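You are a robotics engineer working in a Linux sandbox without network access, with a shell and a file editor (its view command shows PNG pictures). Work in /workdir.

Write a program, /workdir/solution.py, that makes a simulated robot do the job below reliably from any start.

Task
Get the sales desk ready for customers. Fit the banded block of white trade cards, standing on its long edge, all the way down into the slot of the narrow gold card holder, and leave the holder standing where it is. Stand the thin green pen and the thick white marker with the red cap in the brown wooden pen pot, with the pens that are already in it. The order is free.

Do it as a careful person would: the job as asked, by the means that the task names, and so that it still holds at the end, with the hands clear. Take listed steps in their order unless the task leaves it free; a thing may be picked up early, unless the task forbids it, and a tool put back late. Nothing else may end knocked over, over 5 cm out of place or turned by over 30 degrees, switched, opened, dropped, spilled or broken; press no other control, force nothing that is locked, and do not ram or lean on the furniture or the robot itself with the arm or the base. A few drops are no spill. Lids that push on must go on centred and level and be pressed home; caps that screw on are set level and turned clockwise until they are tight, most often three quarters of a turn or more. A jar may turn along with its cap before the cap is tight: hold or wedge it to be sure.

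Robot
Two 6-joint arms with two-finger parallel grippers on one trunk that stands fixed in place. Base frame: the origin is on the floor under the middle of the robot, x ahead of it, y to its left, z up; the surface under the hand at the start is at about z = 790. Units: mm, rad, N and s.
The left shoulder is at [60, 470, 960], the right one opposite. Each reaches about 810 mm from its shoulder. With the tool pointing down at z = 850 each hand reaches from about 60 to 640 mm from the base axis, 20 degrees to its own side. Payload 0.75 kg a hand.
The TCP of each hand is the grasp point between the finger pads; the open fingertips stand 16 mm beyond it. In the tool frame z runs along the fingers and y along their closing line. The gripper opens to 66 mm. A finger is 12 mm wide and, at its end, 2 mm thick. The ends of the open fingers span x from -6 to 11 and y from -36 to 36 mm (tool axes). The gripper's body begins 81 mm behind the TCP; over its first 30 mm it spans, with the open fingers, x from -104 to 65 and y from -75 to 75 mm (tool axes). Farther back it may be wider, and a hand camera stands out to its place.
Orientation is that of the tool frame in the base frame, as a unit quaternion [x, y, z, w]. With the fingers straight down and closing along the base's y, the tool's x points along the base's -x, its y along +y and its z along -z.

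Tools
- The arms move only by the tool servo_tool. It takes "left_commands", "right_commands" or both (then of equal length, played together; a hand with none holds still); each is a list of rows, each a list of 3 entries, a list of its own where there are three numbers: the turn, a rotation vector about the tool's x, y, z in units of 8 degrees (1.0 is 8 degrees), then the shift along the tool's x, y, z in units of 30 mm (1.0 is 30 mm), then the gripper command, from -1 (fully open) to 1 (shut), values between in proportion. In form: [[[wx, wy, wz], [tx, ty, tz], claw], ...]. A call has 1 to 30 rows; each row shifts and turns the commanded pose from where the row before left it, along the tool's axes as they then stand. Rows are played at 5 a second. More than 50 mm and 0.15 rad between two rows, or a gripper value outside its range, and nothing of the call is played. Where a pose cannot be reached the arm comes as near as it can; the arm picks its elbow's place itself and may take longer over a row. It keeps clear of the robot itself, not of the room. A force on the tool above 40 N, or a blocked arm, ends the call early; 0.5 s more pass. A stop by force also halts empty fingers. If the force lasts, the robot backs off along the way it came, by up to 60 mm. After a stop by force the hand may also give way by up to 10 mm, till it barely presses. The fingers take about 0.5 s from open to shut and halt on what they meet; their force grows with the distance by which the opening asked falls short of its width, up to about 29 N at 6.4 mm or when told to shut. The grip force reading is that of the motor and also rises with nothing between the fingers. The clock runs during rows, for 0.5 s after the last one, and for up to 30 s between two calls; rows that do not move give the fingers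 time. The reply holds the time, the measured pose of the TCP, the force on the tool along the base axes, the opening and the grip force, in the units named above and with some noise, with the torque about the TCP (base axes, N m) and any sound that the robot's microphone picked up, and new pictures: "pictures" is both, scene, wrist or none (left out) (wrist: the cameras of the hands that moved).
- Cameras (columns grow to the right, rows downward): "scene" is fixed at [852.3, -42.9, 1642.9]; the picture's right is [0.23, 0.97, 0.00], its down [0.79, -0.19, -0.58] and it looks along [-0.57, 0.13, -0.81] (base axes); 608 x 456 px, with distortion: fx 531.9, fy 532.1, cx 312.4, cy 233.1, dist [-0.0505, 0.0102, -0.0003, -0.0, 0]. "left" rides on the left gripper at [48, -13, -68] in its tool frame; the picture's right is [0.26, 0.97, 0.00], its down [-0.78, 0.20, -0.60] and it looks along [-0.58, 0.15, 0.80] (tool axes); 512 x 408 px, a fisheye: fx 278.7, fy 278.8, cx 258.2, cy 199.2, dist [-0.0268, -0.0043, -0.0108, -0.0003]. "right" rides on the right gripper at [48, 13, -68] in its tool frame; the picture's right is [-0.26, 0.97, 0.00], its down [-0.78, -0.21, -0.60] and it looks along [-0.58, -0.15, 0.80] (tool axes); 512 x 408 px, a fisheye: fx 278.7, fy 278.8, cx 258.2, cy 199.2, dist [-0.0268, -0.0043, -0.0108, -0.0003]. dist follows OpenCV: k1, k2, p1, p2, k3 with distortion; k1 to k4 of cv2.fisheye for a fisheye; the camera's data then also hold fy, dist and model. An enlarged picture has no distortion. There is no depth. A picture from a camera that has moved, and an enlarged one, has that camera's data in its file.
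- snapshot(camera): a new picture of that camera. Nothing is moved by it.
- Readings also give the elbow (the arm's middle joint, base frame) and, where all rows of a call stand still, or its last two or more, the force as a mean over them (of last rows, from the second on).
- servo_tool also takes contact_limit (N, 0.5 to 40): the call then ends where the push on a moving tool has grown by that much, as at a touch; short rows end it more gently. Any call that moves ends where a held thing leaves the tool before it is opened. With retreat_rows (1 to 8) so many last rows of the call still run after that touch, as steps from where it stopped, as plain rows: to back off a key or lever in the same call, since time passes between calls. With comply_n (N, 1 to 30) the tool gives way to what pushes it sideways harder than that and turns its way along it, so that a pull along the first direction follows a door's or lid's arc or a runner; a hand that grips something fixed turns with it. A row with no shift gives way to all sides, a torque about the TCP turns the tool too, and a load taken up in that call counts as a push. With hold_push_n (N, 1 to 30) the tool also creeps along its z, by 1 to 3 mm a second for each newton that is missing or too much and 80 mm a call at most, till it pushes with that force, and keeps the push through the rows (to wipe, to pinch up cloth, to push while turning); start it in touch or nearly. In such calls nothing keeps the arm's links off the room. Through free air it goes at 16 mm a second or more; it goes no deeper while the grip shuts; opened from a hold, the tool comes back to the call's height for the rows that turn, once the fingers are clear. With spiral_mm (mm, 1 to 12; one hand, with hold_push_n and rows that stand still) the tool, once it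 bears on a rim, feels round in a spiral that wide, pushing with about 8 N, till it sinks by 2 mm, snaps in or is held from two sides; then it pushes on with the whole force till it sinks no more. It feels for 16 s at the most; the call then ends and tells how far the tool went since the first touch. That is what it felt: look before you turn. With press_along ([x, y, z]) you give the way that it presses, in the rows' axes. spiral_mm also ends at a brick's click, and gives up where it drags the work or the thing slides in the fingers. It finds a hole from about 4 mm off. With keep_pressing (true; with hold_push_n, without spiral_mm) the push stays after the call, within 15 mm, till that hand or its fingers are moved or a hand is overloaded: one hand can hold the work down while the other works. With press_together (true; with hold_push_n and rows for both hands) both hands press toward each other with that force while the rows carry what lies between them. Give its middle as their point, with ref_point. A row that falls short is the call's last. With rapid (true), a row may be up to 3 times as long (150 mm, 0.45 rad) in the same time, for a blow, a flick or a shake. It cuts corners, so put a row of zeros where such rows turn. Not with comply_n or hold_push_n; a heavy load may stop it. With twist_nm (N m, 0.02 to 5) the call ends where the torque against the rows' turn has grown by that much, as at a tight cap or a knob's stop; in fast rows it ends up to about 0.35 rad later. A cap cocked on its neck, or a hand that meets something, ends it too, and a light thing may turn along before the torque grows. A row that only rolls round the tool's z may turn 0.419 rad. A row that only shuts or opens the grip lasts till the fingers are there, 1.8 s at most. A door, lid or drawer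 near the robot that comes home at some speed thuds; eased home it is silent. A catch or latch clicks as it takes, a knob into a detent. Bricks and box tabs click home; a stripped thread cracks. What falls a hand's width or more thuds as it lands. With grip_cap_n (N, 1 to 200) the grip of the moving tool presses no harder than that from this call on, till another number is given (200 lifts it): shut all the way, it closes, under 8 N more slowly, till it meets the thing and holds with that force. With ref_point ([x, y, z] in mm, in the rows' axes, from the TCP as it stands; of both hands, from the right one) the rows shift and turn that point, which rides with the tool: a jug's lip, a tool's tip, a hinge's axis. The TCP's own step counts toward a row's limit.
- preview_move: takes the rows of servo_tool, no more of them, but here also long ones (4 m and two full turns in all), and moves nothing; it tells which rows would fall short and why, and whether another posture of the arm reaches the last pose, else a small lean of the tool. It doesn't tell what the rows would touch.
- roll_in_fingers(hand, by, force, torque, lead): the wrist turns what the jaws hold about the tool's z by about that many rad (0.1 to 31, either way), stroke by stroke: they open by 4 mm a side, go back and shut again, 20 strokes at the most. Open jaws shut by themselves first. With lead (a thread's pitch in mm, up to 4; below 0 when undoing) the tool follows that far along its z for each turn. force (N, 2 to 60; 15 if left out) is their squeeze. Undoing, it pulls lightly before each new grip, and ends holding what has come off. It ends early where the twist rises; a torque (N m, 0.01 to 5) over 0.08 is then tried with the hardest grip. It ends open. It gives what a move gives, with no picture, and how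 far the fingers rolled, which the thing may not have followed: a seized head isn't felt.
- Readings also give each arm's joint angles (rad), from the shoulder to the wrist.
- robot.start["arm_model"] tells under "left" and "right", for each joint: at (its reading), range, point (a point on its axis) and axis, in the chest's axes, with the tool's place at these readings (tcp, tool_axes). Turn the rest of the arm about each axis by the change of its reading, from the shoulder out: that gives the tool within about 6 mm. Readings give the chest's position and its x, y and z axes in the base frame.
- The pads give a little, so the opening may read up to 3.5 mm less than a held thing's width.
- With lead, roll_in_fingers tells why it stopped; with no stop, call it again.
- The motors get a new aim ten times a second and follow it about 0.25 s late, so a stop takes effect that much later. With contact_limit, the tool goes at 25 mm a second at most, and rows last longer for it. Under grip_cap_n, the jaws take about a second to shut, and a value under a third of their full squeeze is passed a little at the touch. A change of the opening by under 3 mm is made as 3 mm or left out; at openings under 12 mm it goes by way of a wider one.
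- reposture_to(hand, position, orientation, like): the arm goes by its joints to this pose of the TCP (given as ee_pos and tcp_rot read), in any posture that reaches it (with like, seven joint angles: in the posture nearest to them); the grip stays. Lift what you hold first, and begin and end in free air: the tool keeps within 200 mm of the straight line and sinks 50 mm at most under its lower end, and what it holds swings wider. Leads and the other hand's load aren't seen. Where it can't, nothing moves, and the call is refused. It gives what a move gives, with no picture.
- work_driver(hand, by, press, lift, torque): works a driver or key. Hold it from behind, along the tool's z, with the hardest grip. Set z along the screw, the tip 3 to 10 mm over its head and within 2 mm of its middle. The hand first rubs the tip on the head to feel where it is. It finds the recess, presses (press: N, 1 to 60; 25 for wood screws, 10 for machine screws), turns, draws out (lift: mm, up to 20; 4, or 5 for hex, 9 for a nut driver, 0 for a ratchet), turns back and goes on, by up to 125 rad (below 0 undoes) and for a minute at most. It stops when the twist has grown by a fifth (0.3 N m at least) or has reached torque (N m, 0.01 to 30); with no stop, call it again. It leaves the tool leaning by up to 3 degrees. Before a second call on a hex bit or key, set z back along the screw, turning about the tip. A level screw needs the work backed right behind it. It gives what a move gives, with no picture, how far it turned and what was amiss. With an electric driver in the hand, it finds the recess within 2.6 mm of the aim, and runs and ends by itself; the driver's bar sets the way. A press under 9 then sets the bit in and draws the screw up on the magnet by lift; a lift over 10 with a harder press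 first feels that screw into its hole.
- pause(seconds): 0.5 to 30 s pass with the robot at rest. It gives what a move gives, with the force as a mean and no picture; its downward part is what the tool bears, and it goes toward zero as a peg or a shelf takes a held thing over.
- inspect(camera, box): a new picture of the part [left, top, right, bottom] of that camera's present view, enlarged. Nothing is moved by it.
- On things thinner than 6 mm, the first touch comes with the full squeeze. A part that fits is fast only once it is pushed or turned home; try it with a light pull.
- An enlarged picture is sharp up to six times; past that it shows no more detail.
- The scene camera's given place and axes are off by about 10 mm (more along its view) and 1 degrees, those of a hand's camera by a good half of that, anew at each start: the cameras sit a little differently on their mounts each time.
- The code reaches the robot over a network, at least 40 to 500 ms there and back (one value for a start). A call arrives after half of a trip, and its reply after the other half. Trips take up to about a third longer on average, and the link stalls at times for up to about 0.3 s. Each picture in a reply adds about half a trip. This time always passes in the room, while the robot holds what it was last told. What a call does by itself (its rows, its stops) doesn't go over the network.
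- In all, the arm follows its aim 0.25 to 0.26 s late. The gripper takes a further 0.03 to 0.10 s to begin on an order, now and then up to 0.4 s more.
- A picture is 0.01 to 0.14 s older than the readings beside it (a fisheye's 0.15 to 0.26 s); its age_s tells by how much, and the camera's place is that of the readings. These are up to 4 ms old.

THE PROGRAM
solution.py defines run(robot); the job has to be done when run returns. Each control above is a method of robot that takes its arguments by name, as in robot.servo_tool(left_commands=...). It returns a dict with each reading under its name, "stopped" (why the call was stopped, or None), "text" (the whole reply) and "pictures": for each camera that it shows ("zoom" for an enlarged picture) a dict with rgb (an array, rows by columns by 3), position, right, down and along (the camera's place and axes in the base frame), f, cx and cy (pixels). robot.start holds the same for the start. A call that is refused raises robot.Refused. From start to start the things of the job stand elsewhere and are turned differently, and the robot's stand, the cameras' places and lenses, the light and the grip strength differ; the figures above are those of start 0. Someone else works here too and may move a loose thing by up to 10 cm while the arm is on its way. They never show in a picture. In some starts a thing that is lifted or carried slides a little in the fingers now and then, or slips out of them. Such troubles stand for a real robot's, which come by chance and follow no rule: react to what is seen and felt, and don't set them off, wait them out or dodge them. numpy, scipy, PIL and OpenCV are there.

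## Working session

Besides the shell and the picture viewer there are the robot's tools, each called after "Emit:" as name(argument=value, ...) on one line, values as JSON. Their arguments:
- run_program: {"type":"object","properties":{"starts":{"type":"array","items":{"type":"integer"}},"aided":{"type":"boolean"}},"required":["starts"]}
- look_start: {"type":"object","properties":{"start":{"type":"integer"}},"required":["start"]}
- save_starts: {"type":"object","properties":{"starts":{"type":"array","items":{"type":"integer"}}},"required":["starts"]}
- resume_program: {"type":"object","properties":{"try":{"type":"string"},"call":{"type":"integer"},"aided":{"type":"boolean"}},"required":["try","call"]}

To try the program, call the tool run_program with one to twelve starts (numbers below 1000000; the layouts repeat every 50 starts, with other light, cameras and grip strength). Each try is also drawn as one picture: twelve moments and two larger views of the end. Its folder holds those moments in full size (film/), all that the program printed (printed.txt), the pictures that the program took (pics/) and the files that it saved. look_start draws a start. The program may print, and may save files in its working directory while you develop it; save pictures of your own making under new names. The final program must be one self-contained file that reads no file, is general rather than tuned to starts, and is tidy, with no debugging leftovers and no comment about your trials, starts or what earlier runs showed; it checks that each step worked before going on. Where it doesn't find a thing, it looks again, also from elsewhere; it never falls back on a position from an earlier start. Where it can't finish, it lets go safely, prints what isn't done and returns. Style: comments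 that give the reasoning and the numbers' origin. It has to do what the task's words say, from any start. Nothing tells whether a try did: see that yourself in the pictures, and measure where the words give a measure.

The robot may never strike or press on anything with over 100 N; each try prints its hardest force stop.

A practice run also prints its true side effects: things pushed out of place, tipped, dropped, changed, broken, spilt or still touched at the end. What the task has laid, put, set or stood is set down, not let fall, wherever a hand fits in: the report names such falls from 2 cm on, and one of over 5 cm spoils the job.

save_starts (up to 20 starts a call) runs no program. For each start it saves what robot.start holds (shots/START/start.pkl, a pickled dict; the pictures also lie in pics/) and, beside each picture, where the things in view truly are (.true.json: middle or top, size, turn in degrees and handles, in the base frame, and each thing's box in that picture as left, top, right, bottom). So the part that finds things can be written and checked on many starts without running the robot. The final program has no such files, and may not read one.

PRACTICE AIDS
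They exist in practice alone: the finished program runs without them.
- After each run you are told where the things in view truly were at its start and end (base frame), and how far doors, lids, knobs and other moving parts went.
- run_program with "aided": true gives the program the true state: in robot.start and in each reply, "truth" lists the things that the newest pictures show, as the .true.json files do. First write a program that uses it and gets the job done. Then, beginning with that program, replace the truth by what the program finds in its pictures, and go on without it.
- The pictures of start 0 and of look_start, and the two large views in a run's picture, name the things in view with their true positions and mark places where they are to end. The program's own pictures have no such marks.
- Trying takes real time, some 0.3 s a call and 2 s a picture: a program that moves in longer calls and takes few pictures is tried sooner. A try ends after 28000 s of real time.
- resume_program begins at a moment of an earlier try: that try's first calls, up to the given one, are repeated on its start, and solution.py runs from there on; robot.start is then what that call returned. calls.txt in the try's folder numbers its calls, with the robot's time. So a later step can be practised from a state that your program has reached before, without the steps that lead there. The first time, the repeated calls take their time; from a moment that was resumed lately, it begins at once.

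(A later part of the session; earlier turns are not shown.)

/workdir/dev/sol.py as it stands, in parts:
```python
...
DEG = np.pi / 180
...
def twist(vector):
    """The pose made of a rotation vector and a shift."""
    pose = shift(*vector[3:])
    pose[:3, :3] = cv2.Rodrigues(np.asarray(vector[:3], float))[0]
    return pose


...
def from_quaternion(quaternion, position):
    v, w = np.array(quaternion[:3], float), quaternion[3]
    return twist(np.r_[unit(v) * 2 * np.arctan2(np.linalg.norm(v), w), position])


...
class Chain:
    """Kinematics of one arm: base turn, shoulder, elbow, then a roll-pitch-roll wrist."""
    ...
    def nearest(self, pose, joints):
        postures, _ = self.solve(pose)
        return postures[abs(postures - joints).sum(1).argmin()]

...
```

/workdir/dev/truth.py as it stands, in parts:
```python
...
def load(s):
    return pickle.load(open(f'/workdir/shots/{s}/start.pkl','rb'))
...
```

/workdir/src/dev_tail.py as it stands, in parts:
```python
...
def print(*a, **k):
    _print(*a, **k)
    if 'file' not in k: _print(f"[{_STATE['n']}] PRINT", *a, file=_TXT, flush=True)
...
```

```bash
cd /workdir; cut -c1-165 runs/006_start0/dev.txt
```

```text
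[1 0s] #1 holder/scene True sc 0.76/1.00 mv 1,2 sg 66.9 share 0.84 n 249 res 0 f66 at [419.2  78.6 817.2] yaw 180 err [15.2  2.6  0.2]
[2 0s] #2 pot/scene True sc 0.70/1.00 mv 2,0 sg 62.4 share 0.89 n 110 res 3 f72 at [622.9 248.3 847.6] yaw 0 err [ 9.9 -1.7  0.6]
[3 0s] #3 cards/scene True sc 0.87/1.00 mv 3,2 sg 62.2 share 0.81 n 189 res 1 f78 at [406.6 -80.4 817. ] yaw 133 err [ 7.6  3.6 -0. ]
[4 0s] #4 marker/scene True sc 0.92/1.00 mv 0,1 sg 62.0 share 0.89 n 110 res 0 f84 at [ 395.3 -189.6  798.7] yaw -23 err [ 6.3  5.4 -0.3]
[5 0s] #5 pen/scene True sc 0.90/1.00 mv 2,0 sg 61.6 share 0.94 n 98 res 5 f90 at [508.  137.1 795. ] yaw -172 err [ 9.   2.1 -0. ]
[9 21s] #6 holder/left True sc 0.92/1.00 mv 2,-1 sg 22.5 share 0.97 n 364 res 2 f66 at [396.3  73.5 817.2] yaw -179 err [-7.7 -2.5  0.2]
[10 21s] #7 cards/left True sc 0.75/0.95 mv 1,0 sg 2.9 share 0.89 n 157 res 0 f78 at [392.9 -88.2 817. ] yaw 135 err [-6.1 -4.2 -0. ]
[14 35s] #8 holder/left True sc 0.97/1.00 mv 1,0 sg 8.0 share 0.90 n 275 res 3 f66 at [395.2  74.2 817.3] yaw -179 err [-8.8 -1.8  0.3]
[15 35s] #9 cards/left True sc 0.83/1.00 mv 1,0 sg 1.6 share 0.72 n 125 res 1 f78 at [391.7 -85.6 816.9] yaw 134 err [-7.3 -1.6 -0.1]
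[18 44s] #10 holder/left True sc 0.88/1.00 mv 8,-4 sg 3.2 share 0.87 n 273 res 3 f66 at [397.   76.9 817.2] yaw -180 err [-7.   0.9  0.2]
[19 44s] #11 cards/left True sc 0.71/1.00 mv 3,1 sg 1.1 share 0.86 n 173 res 3 f78 at [394.  -85.2 816.8] yaw 134 err [-5.  -1.2 -0.2]
[22 53s] #12 holder/left True sc 0.69/1.00 mv 4,0 sg 2.6 share 0.89 n 260 res 2 f66 at [398.3  76.1 817.4] yaw -180 err [-5.7  0.1  0.4]
[23 53s] #13 cards/left True sc 0.81/0.89 mv 0,-1 sg 1.3 share 0.99 n 183 res 1 f78 at [394.2 -84.3 816.8] yaw 134 err [-4.8 -0.3 -0.2]
[26 64s] #14 pot/left True sc 0.76/1.00 mv 6,0 sg 2.9 share 0.88 n 114 res 7 f72 at [605.1 251.  847.8] yaw -0 err [-7.9  1.   0.8]
[29 74s] #15 pot/left True sc 0.86/1.00 mv 1,0 sg 2.5 share 0.84 n 101 res 3 f72 at [604.6 250.5 847.8] yaw 0 err [-8.4  0.5  0.8]
[32 81s] #16 pot/left True sc 0.84/1.00 mv 3,0 sg 2.3 share 0.78 n 102 res 2 f72 at [604.8 249.7 848. ] yaw 0 err [-8.2 -0.3  1. ]
[36 93s] #17 holder/right True sc 0.93/1.00 mv 5,-2 sg 23.1 share 0.85 n 285 res 0 f66 at [398.2  76.7 817.3] yaw -179 err [-5.8  0.7  0.3]
[37 93s] #18 cards/right True sc 0.75/1.00 mv 0,0 sg 1.8 share 0.99 n 196 res 1 f78 at [396.1 -83.  816.6] yaw 134 err [-2.9  1.  -0.4]
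[40 103s] #19 holder/right True sc 0.77/1.00 mv 4,2 sg 4.8 share 0.80 n 201 res 3 f66 at [399.1  77.5 817.3] yaw -179 err [-4.9  1.5  0.3]
[41 103s] #20 cards/right True sc 0.77/1.00 mv 2,0 sg 1.7 share 0.81 n 128 res 2 f78 at [395.5 -82.8 816.5] yaw 134 err [-3.5  1.2 -0.5]
[45 118s] #21 holder/right True sc 0.98/1.00 mv 1,0 sg 4.2 share 0.99 n 376 res 6 f66 at [398.2  77.  817.3] yaw -180 err [-5.8  1.   0.3]
[46 118s] #22 cards/right True sc 0.70/1.00 mv 0,0 sg 1.1 share 0.84 n 164 res 1 f78 at [394.3 -83.6 816.5] yaw 134 err [-4.7  0.4 -0.5]
[49 129s] #23 holder/right True sc 0.95/1.00 mv 2,1 sg 2.5 share 0.81 n 281 res 8 f66 at [398.2  77.1 817.3] yaw -180 err [-5.8  1.1  0.3]
[50 129s] #24 cards/right True sc 0.81/1.00 mv 2,-1 sg 0.9 share 0.94 n 219 res 3 f78 at [394.6 -83.2 816.5] yaw 134 err [-4.4  0.8 -0.5]
[51 135s] POTPENS [18, 21, 114, 117, 201, 204, 219, 291, 294, 297] spots 73 
   left off [-1.1 -0.5  0.5  2.4  1.8 -0.6] mount [ 37.6 -14.3 -65.6] 
   right off [ 0.9 -0.5  1.  -0.8 -0.9 -0.6] mount [ 46.1  17.7 -69.2]
[51 135s] PLAN cards 8.4 l 0.7 p[389. -78. 845.] tilt20 hd-45 q[-6. 67. 16.] | HOME l 7.4 p[390.  84. 852.] tilt22 hd-21 q[-15.  50.  64.]
[55 145s] #25 cards/left True sc 0.74/0.82 mv 1,0 sg 2.0 share 0.89 n 109 res 1 f78 at [394.6 -83.3 816.5] yaw 134 err [-4.4  0.7 -0.5]
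[56 148s] grip left 44 -> 44.1
[66 161s] lowered left [ 0.8  0.4 -0.5] 0.2deg F [13.0, -24.7, -0.4]
[67 163s] grip left 0 -> 18.9
[72 172s] #26 holder/scene True sc 0.49/0.70 mv 2,-2 sg 1.7 share 0.86 n 198 res 2 f66 at [398.3  77.1 817.2] yaw -180 err [-5.7  1.1  0.2]
[73 172s] #27 holder/right True sc 0.87/1.00 mv 15,1 sg 4.3 share 0.80 n 201 res 6 f66 at [399.2  77.9 817.3] yaw -179 err [-4.8  1.9  0.3]
[74 172s] #28 cards/left True sc 0.64/0.88 mv 3,-3 sg 3.9 share 0.88 n 90 res 0 f204 at [398.2  80.8 877.8] yaw -180 err [-3.8  1.8  1.8]
[75 172s] #29 cards/scene True sc 0.63/0.80 mv 9,-1 sg 1.9 share 0.97 n 174 res 0 f204 at [397.8  80.3 878. ] yaw -180 err [-4.2  1.3  2. ]
[76 172s] #30 cards/right True sc 0.86/0.97 mv 2,0 sg 1.3 share 0.89 n 190 res 4 f204 at [397.2  80.8 876.8] yaw 180 err [-4.8  1.8 -0.2]
[82 184s] lowered left [-1.  -1.4 -1.2] 0.5deg F [1.5, -2.1, -5.4]
[84 186s] #31 cards/left True sc 0.62/0.89 mv 2,-3 sg 3.9 share 0.89 n 93 res 0 f210 at [399.8  80.6 879.3] yaw -180 err [-5.2  2.6  0.3]
[85 186s] #32 cards/scene True sc 0.61/0.82 mv 0,-4 sg 1.6 share 0.97 n 180 res 0 f210 at [399.6  80.2 879.4] yaw -180 err [-5.4  1.2 -0.6]
[86 186s] #33 cards/right True sc 0.90/0.97 mv 1,-1 sg 1.2 share 0.84 n 173 res 2 f210 at [399.9  80.5 879.4] yaw -180 err [-5.1  1.5 -0.6]
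[99 206s] lowered left [ 2.3 -0.9  5.1] 0.7deg F [-4.3, 7.9, 24.0]
[99] PRINT cards: the cards doesn't go all the way down
[105 223s] #34 holder/scene True sc 0.35/0.69 mv 17,-9 sg 1.4 share 0.82 n 176 res 2 f222 at [401.9  96.8 817.3] yaw 169 err [-4.1  1.8  0.3]
[106 223s] #35 holder/right True sc 0.99/1.00 mv 3,1 sg 1.2 share 0.96 n 202 res 10 f222 at [401.5  96.8 817. ] yaw 169 err [-4.5  1.8  0. ]
[107 223s] #36 cards/left True sc 0.69/0.88 mv 5,-24 sg 3.9 share 0.76 n 94 res 0 f228 at [395.9  82.8 894.5] yaw -3 err [-4.1  1.8  0.5]
[108 223s] #37 cards/scene True sc 0.30/0.44 mv 3,1 sg 1.9 share 0.94 n 106 res 1 f228 at [395.9  82.1 895. ] yaw -3 err [-4.1  1.1  1. ]
[109 223s] #38 cards/right True sc 0.67/0.98 mv 1,0 sg 1.2 share 0.84 n 158 res 2 f228 at [396.   82.3 894.2] yaw -3 err [-4.   1.3  0.2]
[112 232s] #39 holder/scene True sc 0.56/0.65 mv 1,0 sg 1.4 share 0.75 n 261 res 5 f222 at [402.3  97.2 817. ] yaw 168 err [-3.7  2.2 -0. ]
[113 232s] #40 holder/right True sc 0.97/1.00 mv 2,2 sg 1.0 share 0.87 n 270 res 29 f222 at [402.4  96.9 816.9] yaw 169 err [-3.6  1.9 -0.1]
[114 232s] #41 cards/left True sc 0.73/0.89 mv 2,-13 sg 3.1 share 0.88 n 82 res 2 f240 at [402.3 100.6 877.2] yaw -11 err [-3.7  2.6  3.2]
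[115 232s] #42 cards/scene True sc 0.44/0.63 mv 20,-0 sg 1.8 share 0.90 n 122 res 3 f240 at [402.6 100.1 876.7] yaw -11 err [-3.4  2.1  2.7]
[116 232s] #43 cards/right True sc 0.74/0.97 mv 3,1 sg 1.2 share 0.98 n 203 res 2 f240 at [402.  100.3 874. ] yaw -11 err [-4.   2.3  0. ]
[122 244s] lowered left [-0.  -0.2 -0.7] 0.3deg F [3.4, -4.2, 5.8]
[124 246s] #44 cards/left True sc 0.69/0.89 mv 3,-17 sg 3.1 share 0.91 n 51 res 1 f246 at [406.1  99.8 881.4] yaw -12 err [-1.9  1.8  2.4]
[125 246s] #45 cards/scene True sc 0.47/0.71 mv 13,9 sg 1.7 share 0.91 n 125 res 5 f246 at [405.5  99.4 880.9] yaw -12 err [-2.5  1.4  2.9]
[126 246s] #46 cards/right True sc 0.74/0.95 mv 3,1 sg 1.0 share 0.96 n 181 res 2 f246 at [404.3  99.6 878.2] yaw -12 err [-3.7  1.6  0.2]
[140 267s] lowered left [ 0.2  1.5 -0.6] 0.5deg F [11.6, -11.8, -2.3]
[141 268s] grip left 27 -> 27.1
[149 285s] #47 cards/scene True sc 0.42/0.97 mv 6,0 sg 6.5 share 0.87 n 152 res 0 f252 at [404.3 100.2 822.4] yaw -11 err [-1.7  3.2  2.4]
[150 285s] #48 cards/left True sc 0.69/0.60 mv 9,3 sg 4.6 share 0.99 n 107 res 25 f252 at [402.8 100.8 819. ] yaw -11 err [-3.2  3.8 -1. ]
[150] PRINT [-0.  -0.  -3.1  1.2 -3.6 29.2]
[150 285s] PLAN marker 21.2 r 0.0 p[ 334. -170.  806.] tilt0 hd-23 q[  -0.   55. -110.] | relay r 21.2 p[ 498. -108.  806.] tilt0 hd-135 q[ -0.  81. -95.]
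[154 296s] #49 marker/right True sc 0.53/0.42 mv 3,1 sg 1.6 share 1.00 n 72 res 1 f84 at [ 388.7 -192.2  798.7] yaw -22 err [-0.3  2.8 -0.3]
[155 299s] grip right 41 -> 40.9
[159 305s] lowered right [0.1 0.  0. ] 0.4deg F [1.7, 0.1, 10.0]
[160 307s] grip right 0 -> 15.8
[165 315s] #50 marker/right True sc 0.35/0.36 mv 5,11 sg 3.0 share 1.00 n 44 res 0 f294 at [ 537.9 -148.7  847.2] yaw -45 err [-2.1  4.3 -1.8]
[166 315s] #51 marker/scene True sc 0.67/0.77 mv 3,-2 sg 2.1 share 0.90 n 83 res 2 f294 at [ 538.5 -149.   847.3] yaw -44 err [-1.5  4.  -1.7]
[167 315s] #52 marker/left True sc 0.50/0.59 mv 11,0 sg 4.1 share 0.92 n 70 res 0 f294 at [ 538.4 -149.   847.5] yaw -44 err [-1.6  4.  -1.5]
[180 335s] lowered right [0.9 0.1 0.1] 0.3deg F [-5.6, -4.5, 3.7]
[181 337s] grip right 41 -> 41.6
[184 343s] PLAN marker 12.2 l 2.2 p[ 494. -104.  804.] tilt45 hd-45 q[ -13.   32. -162.] | HOME l 8.5 p[613. 280. 933.] tilt45 hd-20 q[ 1. 46. -2.]
[190 361s] #53 marker/left False sc -0.08/0.96 mv 23,-3 sg 4.4 
[192 361s] #54 marker/left True sc 0.45/0.42 mv 1,1 sg 60.0 share 1.00 n 72 res 0 f318 at [ 585.6 -208.3  798.7] yaw -46 err [ 1.6  5.7 -0.3]
[192 361s] PLAN marker 17.9 r 0.3 p[ 544. -165.  806.] tilt0 hd-46 q[  -0.   82. -102.] | relay r 17.6 p[428. -60. 806.] tilt0 hd-120 q[  -0.   76. -102.]
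[197 379s] #55 marker/right True sc 0.53/0.43 mv 3,0 sg 2.3 share 1.00 n 72 res 1 f318 at [ 584.  -209.2  798.6] yaw -46 err [ 0.   4.8 -0.4]
[198 382s] grip right 41 -> 41.6
[209 396s] lowered right [ 0.9 -1.1 -0.8] 0.1deg F [25.5, 15.0, -1.3]
[210 398s] grip right 0 -> 15.5
[215 407s] #56 marker/right True sc 0.35/0.36 mv 2,8 sg 3.0 share 1.00 n 44 res 0 f348 at [476.  -92.7 826.6] yaw -30 err [-2.   4.3  0.6]
[216 407s] #57 marker/scene True sc 0.77/0.83 mv 1,-1 sg 1.8 share 0.95 n 91 res 4 f348 at [476.3 -93.1 826.1] yaw -30 err [-1.7  3.9  0.1]
[217 407s] #58 marker/left True sc 0.73/0.84 mv 3,0 sg 3.4 share 0.86 n 89 res 1 f348 at [476.3 -93.1 826. ] yaw -30 err [-1.7  3.9  0. ]
[225 420s] lowered right [ 0.3 -0.5 -0.7] 0.3deg F [16.3, 17.5, -0.2]
[226 423s] grip right 41 -> 41.8
[229 430s] PLAN marker 10.5 l 0.5 p[423. -57. 804.] tilt45 hd-30 q[ -48.   30. -112.] | HOME l 8.5 p[613. 280. 933.] tilt45 hd-20 q[ 1. 46. -2.]
[235 447s] #59 marker/left True sc 0.92/0.99 mv 1,0 sg 4.4 share 0.95 n 116 res 0 f354 at [480.2 -89.8 799.2] yaw -30 err [-1.8  4.2  0.2]
[236 450s] grip left 41 -> 40.9
[244 461s] lowered left [-0.5 -0.3 -1. ] 0.5deg F [-3.4, 9.5, 4.6]
[245 462s] grip left 0 -> 15.5
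[251 478s] #60 pot/scene True sc 0.73/1.00 mv 2,0 sg 1.4 share 0.88 n 104 res 7 f72 at [608.  252.7 848. ] yaw -0 err [-5.   2.7  1. ]
[252 478s] #61 pot/right True sc 0.83/1.00 mv 15,0 sg 4.7 share 0.64 n 85 res 1 f72 at [607.9 252.7 848. ] yaw 0 err [-5.1  2.7  1. ]
[253 478s] #62 marker/left True sc 0.40/0.54 mv 0,-6 sg 4.3 share 0.77 n 46 res 0 f384 at [ 613.5  278.  1031.4] yaw 146 err [-6.5  1.   4.4]
[254 478s] #63 marker/scene True sc 0.84/0.97 mv 5,0 sg 1.9 share 0.85 n 112 res 0 f384 at [ 614.7  278.5 1031.3] yaw 109 err [-5.3  0.5  4.3]
[255 478s] #64 marker/right True sc 0.66/0.86 mv 3,0 sg 1.5 share 0.65 n 73 res 0 f384 at [ 614.4  279.  1030. ] yaw 109 err [-5.6  1.   3. ]
[259 488s] lowered left [-0.   0.5  0.8] 0.3deg F [-0.1, 0.7, 4.8]
[261 489s] #65 marker/left True sc 0.42/0.53 mv 11,-16 sg 4.3 share 0.81 n 43 res 0 f390 at [615.3 278.6 987.9] yaw 175 err [-6.7  2.6  1.9]
[262 489s] #66 marker/scene True sc 0.81/0.97 mv 0,-2 sg 1.5 share 0.76 n 97 res 1 f390 at [616.6 278.  987.6] yaw -70 err [-5.4  2.   2.6]
[263 489s] #67 marker/right True sc 0.68/0.85 mv 1,0 sg 0.9 share 0.76 n 84 res 1 f390 at [616.5 278.  987.6] yaw -93 err [-5.5  2.   2.6]
[271 505s] lowered left [-0.3  0.5 -0.2] 0.2deg F [-9.2, 3.8, 0.8]
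[272 507s] grip left 24 -> 24.6
[280 521s] #68 pot/scene True sc 0.71/0.98 mv 2,0 sg 1.2 share 0.85 n 98 res 7 f72 at [607.8 252.5 848.2] yaw 0 err [-5.2  2.5  1.2]
[281 521s] #69 pot/left True sc 0.89/0.99 mv 2,0 sg 2.9 share 0.82 n 98 res 1 f72 at [607.6 252.6 848.2] yaw -0 err [-5.4  2.6  1.2]
[282 521s] #70 pot/right True sc 0.85/1.00 mv 7,0 sg 4.3 share 0.65 n 84 res 2 f72 at [607.6 252.7 848.2] yaw 0 err [-5.4  2.7  1.2]
[282 521s] PLAN pen 17.8 l 0.1 p[489. 136. 806.] tilt15 hd9 q[ -14.   59. -123.] | relay l 16.8 p[564. 122. 806.] tilt15 hd-15 q[  -6.   65. -157.]
[286 535s] #71 pen/left True sc 0.89/1.00 mv 1,0 sg 1.3 share 0.91 n 88 res 2 f90 at [494.9 136.6 795. ] yaw -171 err [-4.1  1.6 -0. ]
[287 538s] grip left 34 -> 34.0
[292 545s] lowered left [ 0.1 -0.3  0.8] 0.4deg F [-16.4, 15.5, 6.5]
[293 547s] grip left 0 -> 8.6
[298 555s] #72 pen/left True sc 0.64/0.30 mv 13,5 sg 3.7 share 1.00 n 47 res 0 f438 at [567.8 119.4 838.5] yaw 165 err [-5.2  1.4 -1.5]
[299 555s] #73 pen/scene True sc 0.62/0.36 mv 7,24 sg 2.4 share 1.00 n 36 res 0 f438 at [568.4 120.  838.4] yaw 165 err [-4.6  2.  -1.6]
[300 555s] #74 pen/right True sc 0.81/0.96 mv 1,1 sg 4.1 share 0.86 n 84 res 3 f438 at [567.9 120.2 837.9] yaw 165 err [-5.1  2.2 -2.1]
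[305 564s] lowered left [-0.1 -0.2 -0.4] 0.2deg F [-20.4, 16.9, 2.7]
[306 566s] grip left 34 -> 33.6
[309 573s] PLAN pen 7.1 l 0.0 p[518. 134. 806.] tilt15 hd-15 q[  -7.   56. -153.] | HOME l 3.2 p[571. 270. 923.] tilt77 hd-40 q[-73. -29.  63.]
[313 579s] #75 pen/left True sc 0.57/0.56 mv 1,1 sg 4.3 share 1.00 n 66 res 0 f444 at [569.5 118.9 794.4] yaw 165 err [-4.5  1.9 -0.6]
[314 581s] grip left 34 -> 33.6
[322 592s] lowered left [ 0.8 -0.4  2.1] 0.4deg F [4.5, -6.7, 16.4]
[323 594s] grip left 0 -> 8.0
[329 611s] #76 pot/scene True sc 0.72/0.98 mv 2,0 sg 1.1 share 0.85 n 104 res 5 f72 at [607.4 252.9 848.3] yaw 0 err [-5.6  2.9  1.3]
[330 611s] #77 pot/right True sc 0.85/1.00 mv 10,0 sg 4.1 share 0.65 n 87 res 1 f72 at [607.4 252.9 848.3] yaw 0 err [-5.6  2.9  1.3]
[331 611s] #78 pen/left True sc 0.45/0.40 mv 10,-17 sg 3.7 share 0.98 n 41 res 0 f474 at [ 579.8  262.  1032.8] yaw 161 err [-6.2  0.   1.8]
[332 611s] #79 pen/scene True sc 0.42/0.97 mv 17,1 sg 1.6 share 0.81 n 93 res 1 f474 at [ 581.4  264.6 1033.6] yaw 178 err [-4.6  2.6  1.6]
[333 611s] #80 pen/right True sc 0.76/0.90 mv 1,-1 sg 1.4 share 0.99 n 71 res 1 f474 at [ 581.3  264.8 1033.3] yaw 179 err [-4.7  2.8  1.3]
[343 629s] lowered left [-0.7  0.4 -1.7] 0.4deg F [1.4, -1.3, -6.1]
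[345 630s] #81 pen/left True sc 0.47/0.38 mv 2,-3 sg 3.7 share 0.98 n 42 res 0 f480 at [583.4 260.7 991. ] yaw 159 err [-3.6  2.7  3. ]
[346 630s] #82 pen/scene True sc 0.84/0.97 mv 8,2 sg 1.4 share 0.99 n 97 res 3 f480 at [582.9 260.8 991. ] yaw 161 err [-4.1  2.8  2. ]
[347 630s] #83 pen/right True sc 0.59/0.93 mv 2,-2 sg 0.8 share 0.73 n 47 res 5 f480 at [582.8 261.  991.1] yaw 161 err [-4.2  3.   2.1]
[360 652s] lowered left [0.1 0.2 0.3] 0.3deg F [-5.3, -0.2, -6.4]
[361 654s] grip left 17 -> 17.0
[369 669s] #84 pot/scene True sc 0.68/0.98 mv 1,0 sg 1.1 share 0.84 n 98 res 4 f72 at [607.8 252.5 848.3] yaw 0 err [-5.2  2.5  1.3]
[370 669s] #85 pot/left True sc 0.87/0.99 mv 3,0 sg 2.5 share 0.82 n 96 res 2 f72 at [607.6 252.5 848.3] yaw 0 err [-5.4  2.5  1.3]
[371 669s] #86 pot/right True sc 0.86/1.00 mv 5,0 sg 4.0 share 0.65 n 85 res 2 f72 at [607.7 252.6 848.3] yaw 0 err [-5.3  2.6  1.3]
[373 677s] END real 1422 cpu 45
```

View /workdir/runs/006_start0/film.png

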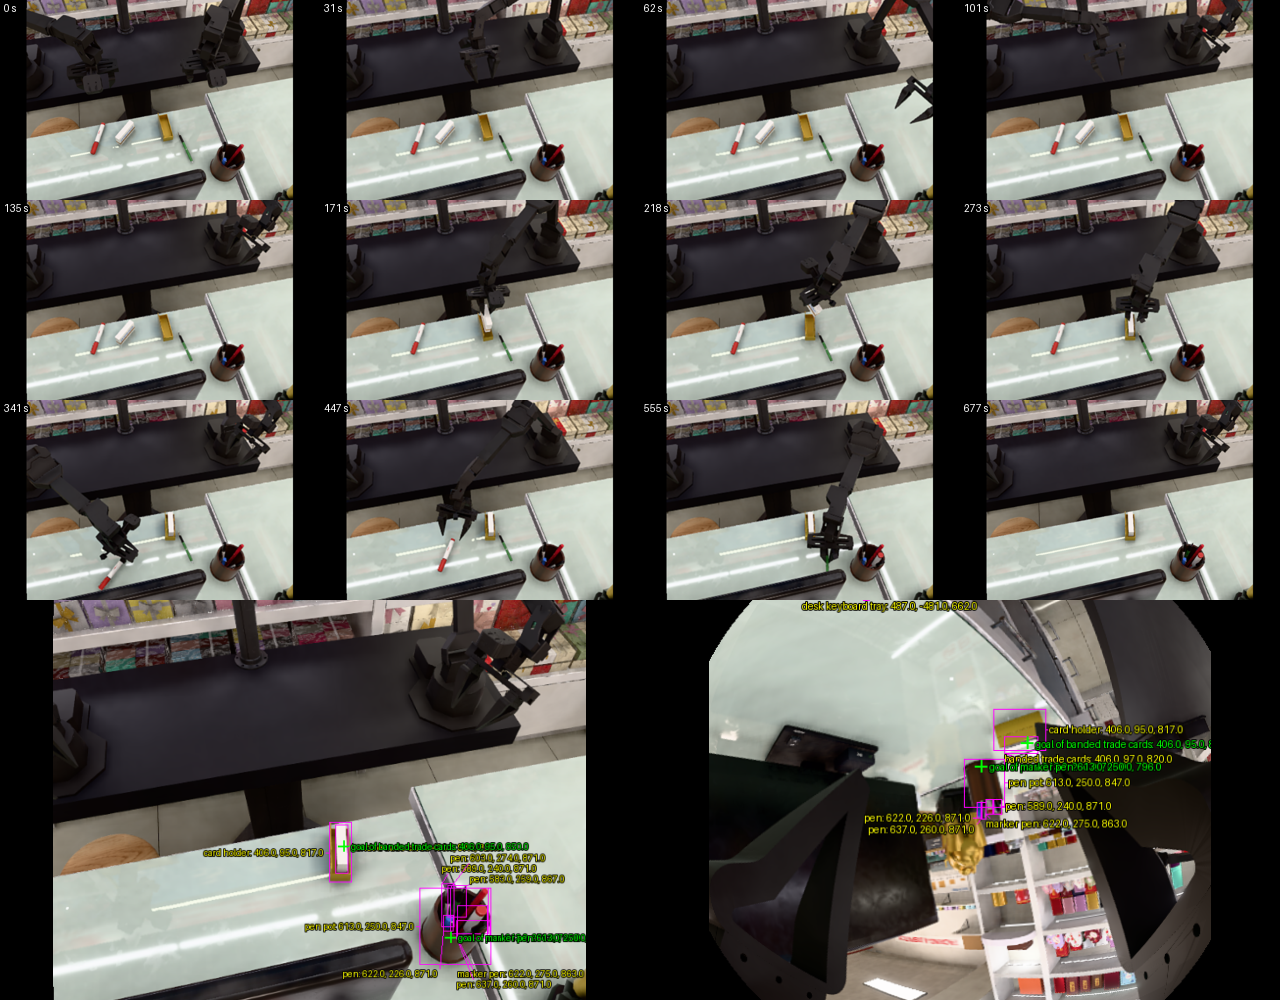

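```bash
cd /workdir; cat > dev/tr.py <<'EOF'
"""tr.py run a b side: per call, commanded and read pose, and joint lead"""
import sys,pickle;sys.path.insert(0,'/workdir/dev')
from sol import *
np.set_printoptions(precision=1,suppress=True,linewidth=200,sign=' ')
L=pickle.load(open(f'runs/{sys.argv[1]}/log.pkl','rb'));a,b,side=int(sys.argv[2]),int(sys.argv[3]),sys.argv[4]
st=L[0][2];ch=Chain(side,st);aim=from_quaternion(st[side+'_tcp_rot'],st[side+'_ee_pos']);q0=None
for i,(n,k,r) in enumerate(L):
    if isinstance(r,str): continue
    rows=k.get(side+'_commands',[])
    for w,t,c in rows: aim=aim@twist(np.r_[np.array(w)*8*DEG,np.array(t)*30])
    if r.get('stopped') and rows: aim=from_quaternion(r[side+'_tcp_rot'],r[side+'_ee_pos'])
    if side+'_ee_pos' not in r or n=='snapshot': continue
    q=np.array(r[side+'_joint angles'])[Chain.REAL]
    if a<=i<=b: print(i,n[:3],len(rows),np.array(r[side+'_ee_pos']),'lead',(ch.nearest(aim,q)-q)/DEG,'dq',(q-q0)/DEG,'F',np.array(r[side+'_ft_force']).round(),r[side+'_finger_gap'])
    q0=q
EOF
export OMP_NUM_THREADS=1; python3 dev/tr.py 006_start0 77 100 left; tail -1 runs/006_start3/dev.txt; grep -n -E "PLAN|PRINT|lowered|POTP|grip" runs/006_start3/dev.txt | cut -c1-190 | sed -n 1,40p
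```

```text
77 ser 2 [ 392.8   74.5  914.9] lead [-0.3 -1.9  0.7 -0.  -0.7  0.2] dq [-0.1 -1.2  0.2 -0.2 -0.2  0.5] F [ 10. -16.  -2.] 18.9
78 ser 1 [ 394.3   75.8  912.1] lead [-0.3 -0.2  0.5  0.2 -0.6 -0.3] dq [-0.1  0.   0.8 -0.7 -1.   1.1] F [ 4. -7.  4.] 18.9
79 ser 1 [ 393.9   75.6  911.6] lead [-0.2  0.2  0.3  0.5 -0.6 -0.4] dq [-0.1  0.   0.1  0.1 -0.3 -0.4] F [-4.  5.  1.] 18.9
80 ser 1 [ 392.5   73.6  910.7] lead [ 0.   0.5 -0.2  0.4 -0.6 -0.6] dq [ 0.2  0.1  0.   0.1 -0.1  0.5] F [-5.  8.  3.] 18.9
81 ser 1 [ 393.3   72.7  907.9] lead [-0.   0.2 -0.1  0.1 -0.5 -0.4] dq [ 0.   0.5 -0.2 -0.1 -0.1 -0.8] F [-9. 14. -2.] 18.9
82 ser 1 [ 392.8   73.5  907.6] lead [-0.2 -1.7  0.5  0.  -0.4  0.3] dq [ 0.1  0.  -0.1  0.1  0.3  0. ] F [ 2. -2. -5.] 18.9
83 pau 0 [ 392.7   73.7  907.8] lead [-0.1 -1.7  0.5  0.  -0.4  0.1] dq [-0.1  0.   0.   0.   0.   0.1] F [  8. -12.  -3.] 18.9
87 ser 1 [ 394.5   75.5  908.3] lead [-0.2 -1.8  0.8 -0.  -0.9  0.4] dq [-0.2 -0.1  0.1  0.   0.   0. ] F [  6. -12.  -1.] 18.9
88 ser 5 [ 395.7   74.   887.3] lead [-0.1  0.3  1.1 -0.  -1.   0.4] dq [-0.1  1.6  1.8 -1.1 -4.1  1.9] F [ 2. -4.  6.] 18.9
89 ser 1 [ 392.8   75.8  883.4] lead [ 0.   0.4  0.5  0.5 -0.2 -0.3] dq [ 0.2  0.1  0.7 -0.1 -0.2  0.1] F [ 2. -2.  4.] 18.9
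90 ser 1 [ 392.1   75.8  882.2] lead [-0.3  0.4 -0.3  0.4  0.  -0.1] dq [ 0.   0.1 -0.1  0.3  0.3 -0.6] F [-9. 12.  0.] 18.9
91 ser 1 [ 394.1   75.2  883.3] lead [-0.3  0.2 -0.2  0.2 -0.1  0.2] dq [-0.1  0.3 -0.6 -0.1  0.4  0.2] F [-10.  14.  -1.] 18.9
92 ser 5 [ 397.    71.1  867.5] lead [-0.1  1.1  1.1  0.2 -0.7  0.3] dq [-0.1  1.5  1.2 -1.5 -4.3  2.1] F [ 0. -2. 13.] 18.9
93 ser 2 [ 389.    70.2  857.8] lead [-0.4  1.1  1.   0.7 -0.3 -0.2] dq [ 0.7  0.7  0.7  0.  -0.3  0.1] F [ 1. -5. 13.] 18.9
94 ser 1 [ 390.2   71.7  857.8] lead [-0.8  1.2  0.6  0.2 -0.   0.4] dq [-0.3 -0.1 -0.1  0.7  0.3 -0.8] F [-10.   8.   6.] 18.9
95 ser 1 [ 393.    74.   857.6] lead [-0.8  1.1  1.1 -0.1  0.1  0.3] dq [-0.3  0.1  0.  -0.5  0.   0.9] F [-1. -2. 10.] 18.9
96 ser 2 [ 394.4   74.6  857.6] lead [-0.7  1.7  1.3  0.3 -0.7 -0.3] dq [ 0.   0.   0.1 -0.7 -0.3  0.8] F [-1. -8. 21.] 18.9
97 ser 2 [ 395.3   73.5  857.3] lead [-0.6  2.3  1.3  0.9 -0.3 -1. ] dq [-0.1  0.   0.3  0.  -0.8 -0.3] F [-2. -1. 24.] 18.9
98 ser 1 [ 395.4   73.4  857.4] lead [-0.   2.8  0.9  0.9  0.2 -0.3] dq [-0.1  0.  -0.1  0.4  0.  -1. ] F [-8.  9. 21.] 18.9
99 ser 2 [ 395.3   73.1  857.3] lead [ 0.1  3.3  1.1  0.9  0.3  0.4] dq [ 0.1  0.1 -0.1  0.   0.2  0.1] F [-4.  8. 24.] 18.9
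100 pau 0 [ 394.9   73.1  857.1] lead [ 0.1  3.3  1.2  0.9  0.3  0.1] dq [ 0.   0.  -0.1  0.   0.   0.3] F [-2.  6. 26.] 18.9
[367 518s] END real 1266 cpu 48
24:[50 112s] POTPENS [111, 114, 183, 186, 189, 192, 195, 198, 201, 219, 291, 294, 315] spots 93 
27:[50 112s] PLAN cards 13.2 r 0.3 p[411. -42. 843.] tilt50 hd116 q[  55.   67. -105.] | HOME r 10.4 p[554.  59. 850.] tilt51 hd56 q[17. 30. -7.]
29:[55 120s] grip right 44 -> 44.1
30:[62 127s] lowered right [-0.9 -0.6 -2.1] 0.5deg F [-3.6, -3.1, -6.1]
31:[63 129s] grip right 0 -> 19.1
37:[77 143s] lowered right [0.  0.9 0.4] 0.3deg F [5.9, 6.8, -2.8]
41:[93 157s] lowered right [ 0.7 -0.4 -0.4] 0.2deg F [8.6, 7.8, -4.6]
42:[94 158s] grip right 27 -> 26.9
45:[103] PRINT [ 0.  -0.   0.  11.8  5.4 27.7]
46:[103 172s] PLAN marker 14.7 r 0.0 p[ 520. -194.  806.] tilt0 hd-31 q[-0. 73. 62.] | relay r 14.7 p[447. -88. 806.] tilt0 hd-120 q[  -0.   75. -105.]
48:[108 185s] grip right 41 -> 41.0
49:[113 190s] lowered right [-0.5 -0.1 -0.7] 0.5deg F [-13.3, -9.7, 4.4]
50:[114 191s] grip right 0 -> 15.6
54:[132 214s] lowered right [ 0.7 -0.2 -0.4] 0.2deg F [6.0, 5.6, 5.3]
55:[133 215s] grip right 41 -> 40.6
56:[136 220s] PLAN marker 3.7 l 0.4 p[396. -59. 809.] tilt45 hd-30 q[-50.  32.  72.] | HOME l 1.9 p[630. 269. 928.] tilt44 hd-32 q[ 15.  51. 162.]
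58:[142 235s] grip left 41 -> 41.0
59:[146 239s] lowered left [-0.2 -0.   0.9] 0.3deg F [-6.5, 17.4, 6.2]
60:[147 240s] grip left 0 -> 15.6
66:[161 259s] lowered left [ 0.1  0.1 -0.5] 0.3deg F [3.2, -2.0, 6.6]
70:[183] PRINT marker: the left hand is held up on its way down
76:[196 295s] lowered left [-0.4 -0.2  0.4] 0.3deg F [-2.1, -0.3, -9.1]
80:[211] PRINT marker: the left hand is held up on its way down
86:[228 339s] lowered left [-0.2  0.2 -0.9] 0.2deg F [-8.4, 2.8, -2.3]
90:[248 358s] lowered left [1.  1.4 6.1] 0.7deg F [-5.2, 5.2, 19.7]
91:[248] PRINT marker: the marker doesn't go all the way down
97:[261 376s] lowered left [ 0.2 -0.1 -0.5] 0.4deg F [4.5, -1.1, 6.5]
101:[278 393s] lowered left [1.5 0.9 4.3] 0.6deg F [4.0, 2.5, 17.6]
102:[279 394s] grip left 24 -> 24.6
106:[289 409s] PLAN pen 1.3 l 0.1 p[388. 159. 807.] tilt15 hd-1 q[ -15.   46. -123.] | HOME l 0.4 p[580. 269. 927.] tilt77 hd-40 q[-75. -28.  66.]
108:[294 422s] grip left 34 -> 33.5
109:[300 428s] lowered left [-0.4  0.3 -0.4] 0.3deg F [-8.2, 11.6, 6.5]
110:[301 429s] grip left 0 -> 10.5
116:[318 452s] lowered left [ 0.5  0.6 -1.2] 0.1deg F [11.0, -2.8, -2.9]
120:[329] PRINT pen: the left hand is held up on its way down
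126:[344 486s] lowered left [ 0.2 -0.2 -0.1] 0.1deg F [-7.3, 6.6, -6.8]
130:[354 496s] lowered left [-0.3  0.2 -0.3] 0.2deg F [-14.2, 13.5, 3.5]
131:[355 498s] grip left 17 -> 17.2
```

```bash
cd /workdir; ls; ls src dev runs; wc -l src/*
```

```text
dev
pics
runs
shots
solution.py
src
start0
dev:
D0.pkl
__pycache__
base0.py
build.sh
fake.py
fit0.py
m.png
m0.png
m1.png
m2.png
mf.py
mont.py
o1
o2
sol.py
t1.py
t10.py
t11.py
t12.py
t13.py
t2.py
t3.py
t4.py
t5.py
t6.py
t7.py
t8.py
t9.py
tr.py
truth.py

runs:
003_start0
004_start12
004_start14
004_start3
004_start9
005_start0
005_start22
006_start0
006_start3

src:
10_geometry.py
20_shapes.py
30_vision.py
40_survey.py
50_rig.py
60_planner.py
70_scout.py
80_job.py
dev_tail.py
  208 src/10_geometry.py
  150 src/20_shapes.py
  230 src/30_vision.py
  102 src/40_survey.py
  202 src/50_rig.py
  275 src/60_planner.py
  205 src/70_scout.py
  288 src/80_job.py
   80 src/dev_tail.py
 1740 total
```

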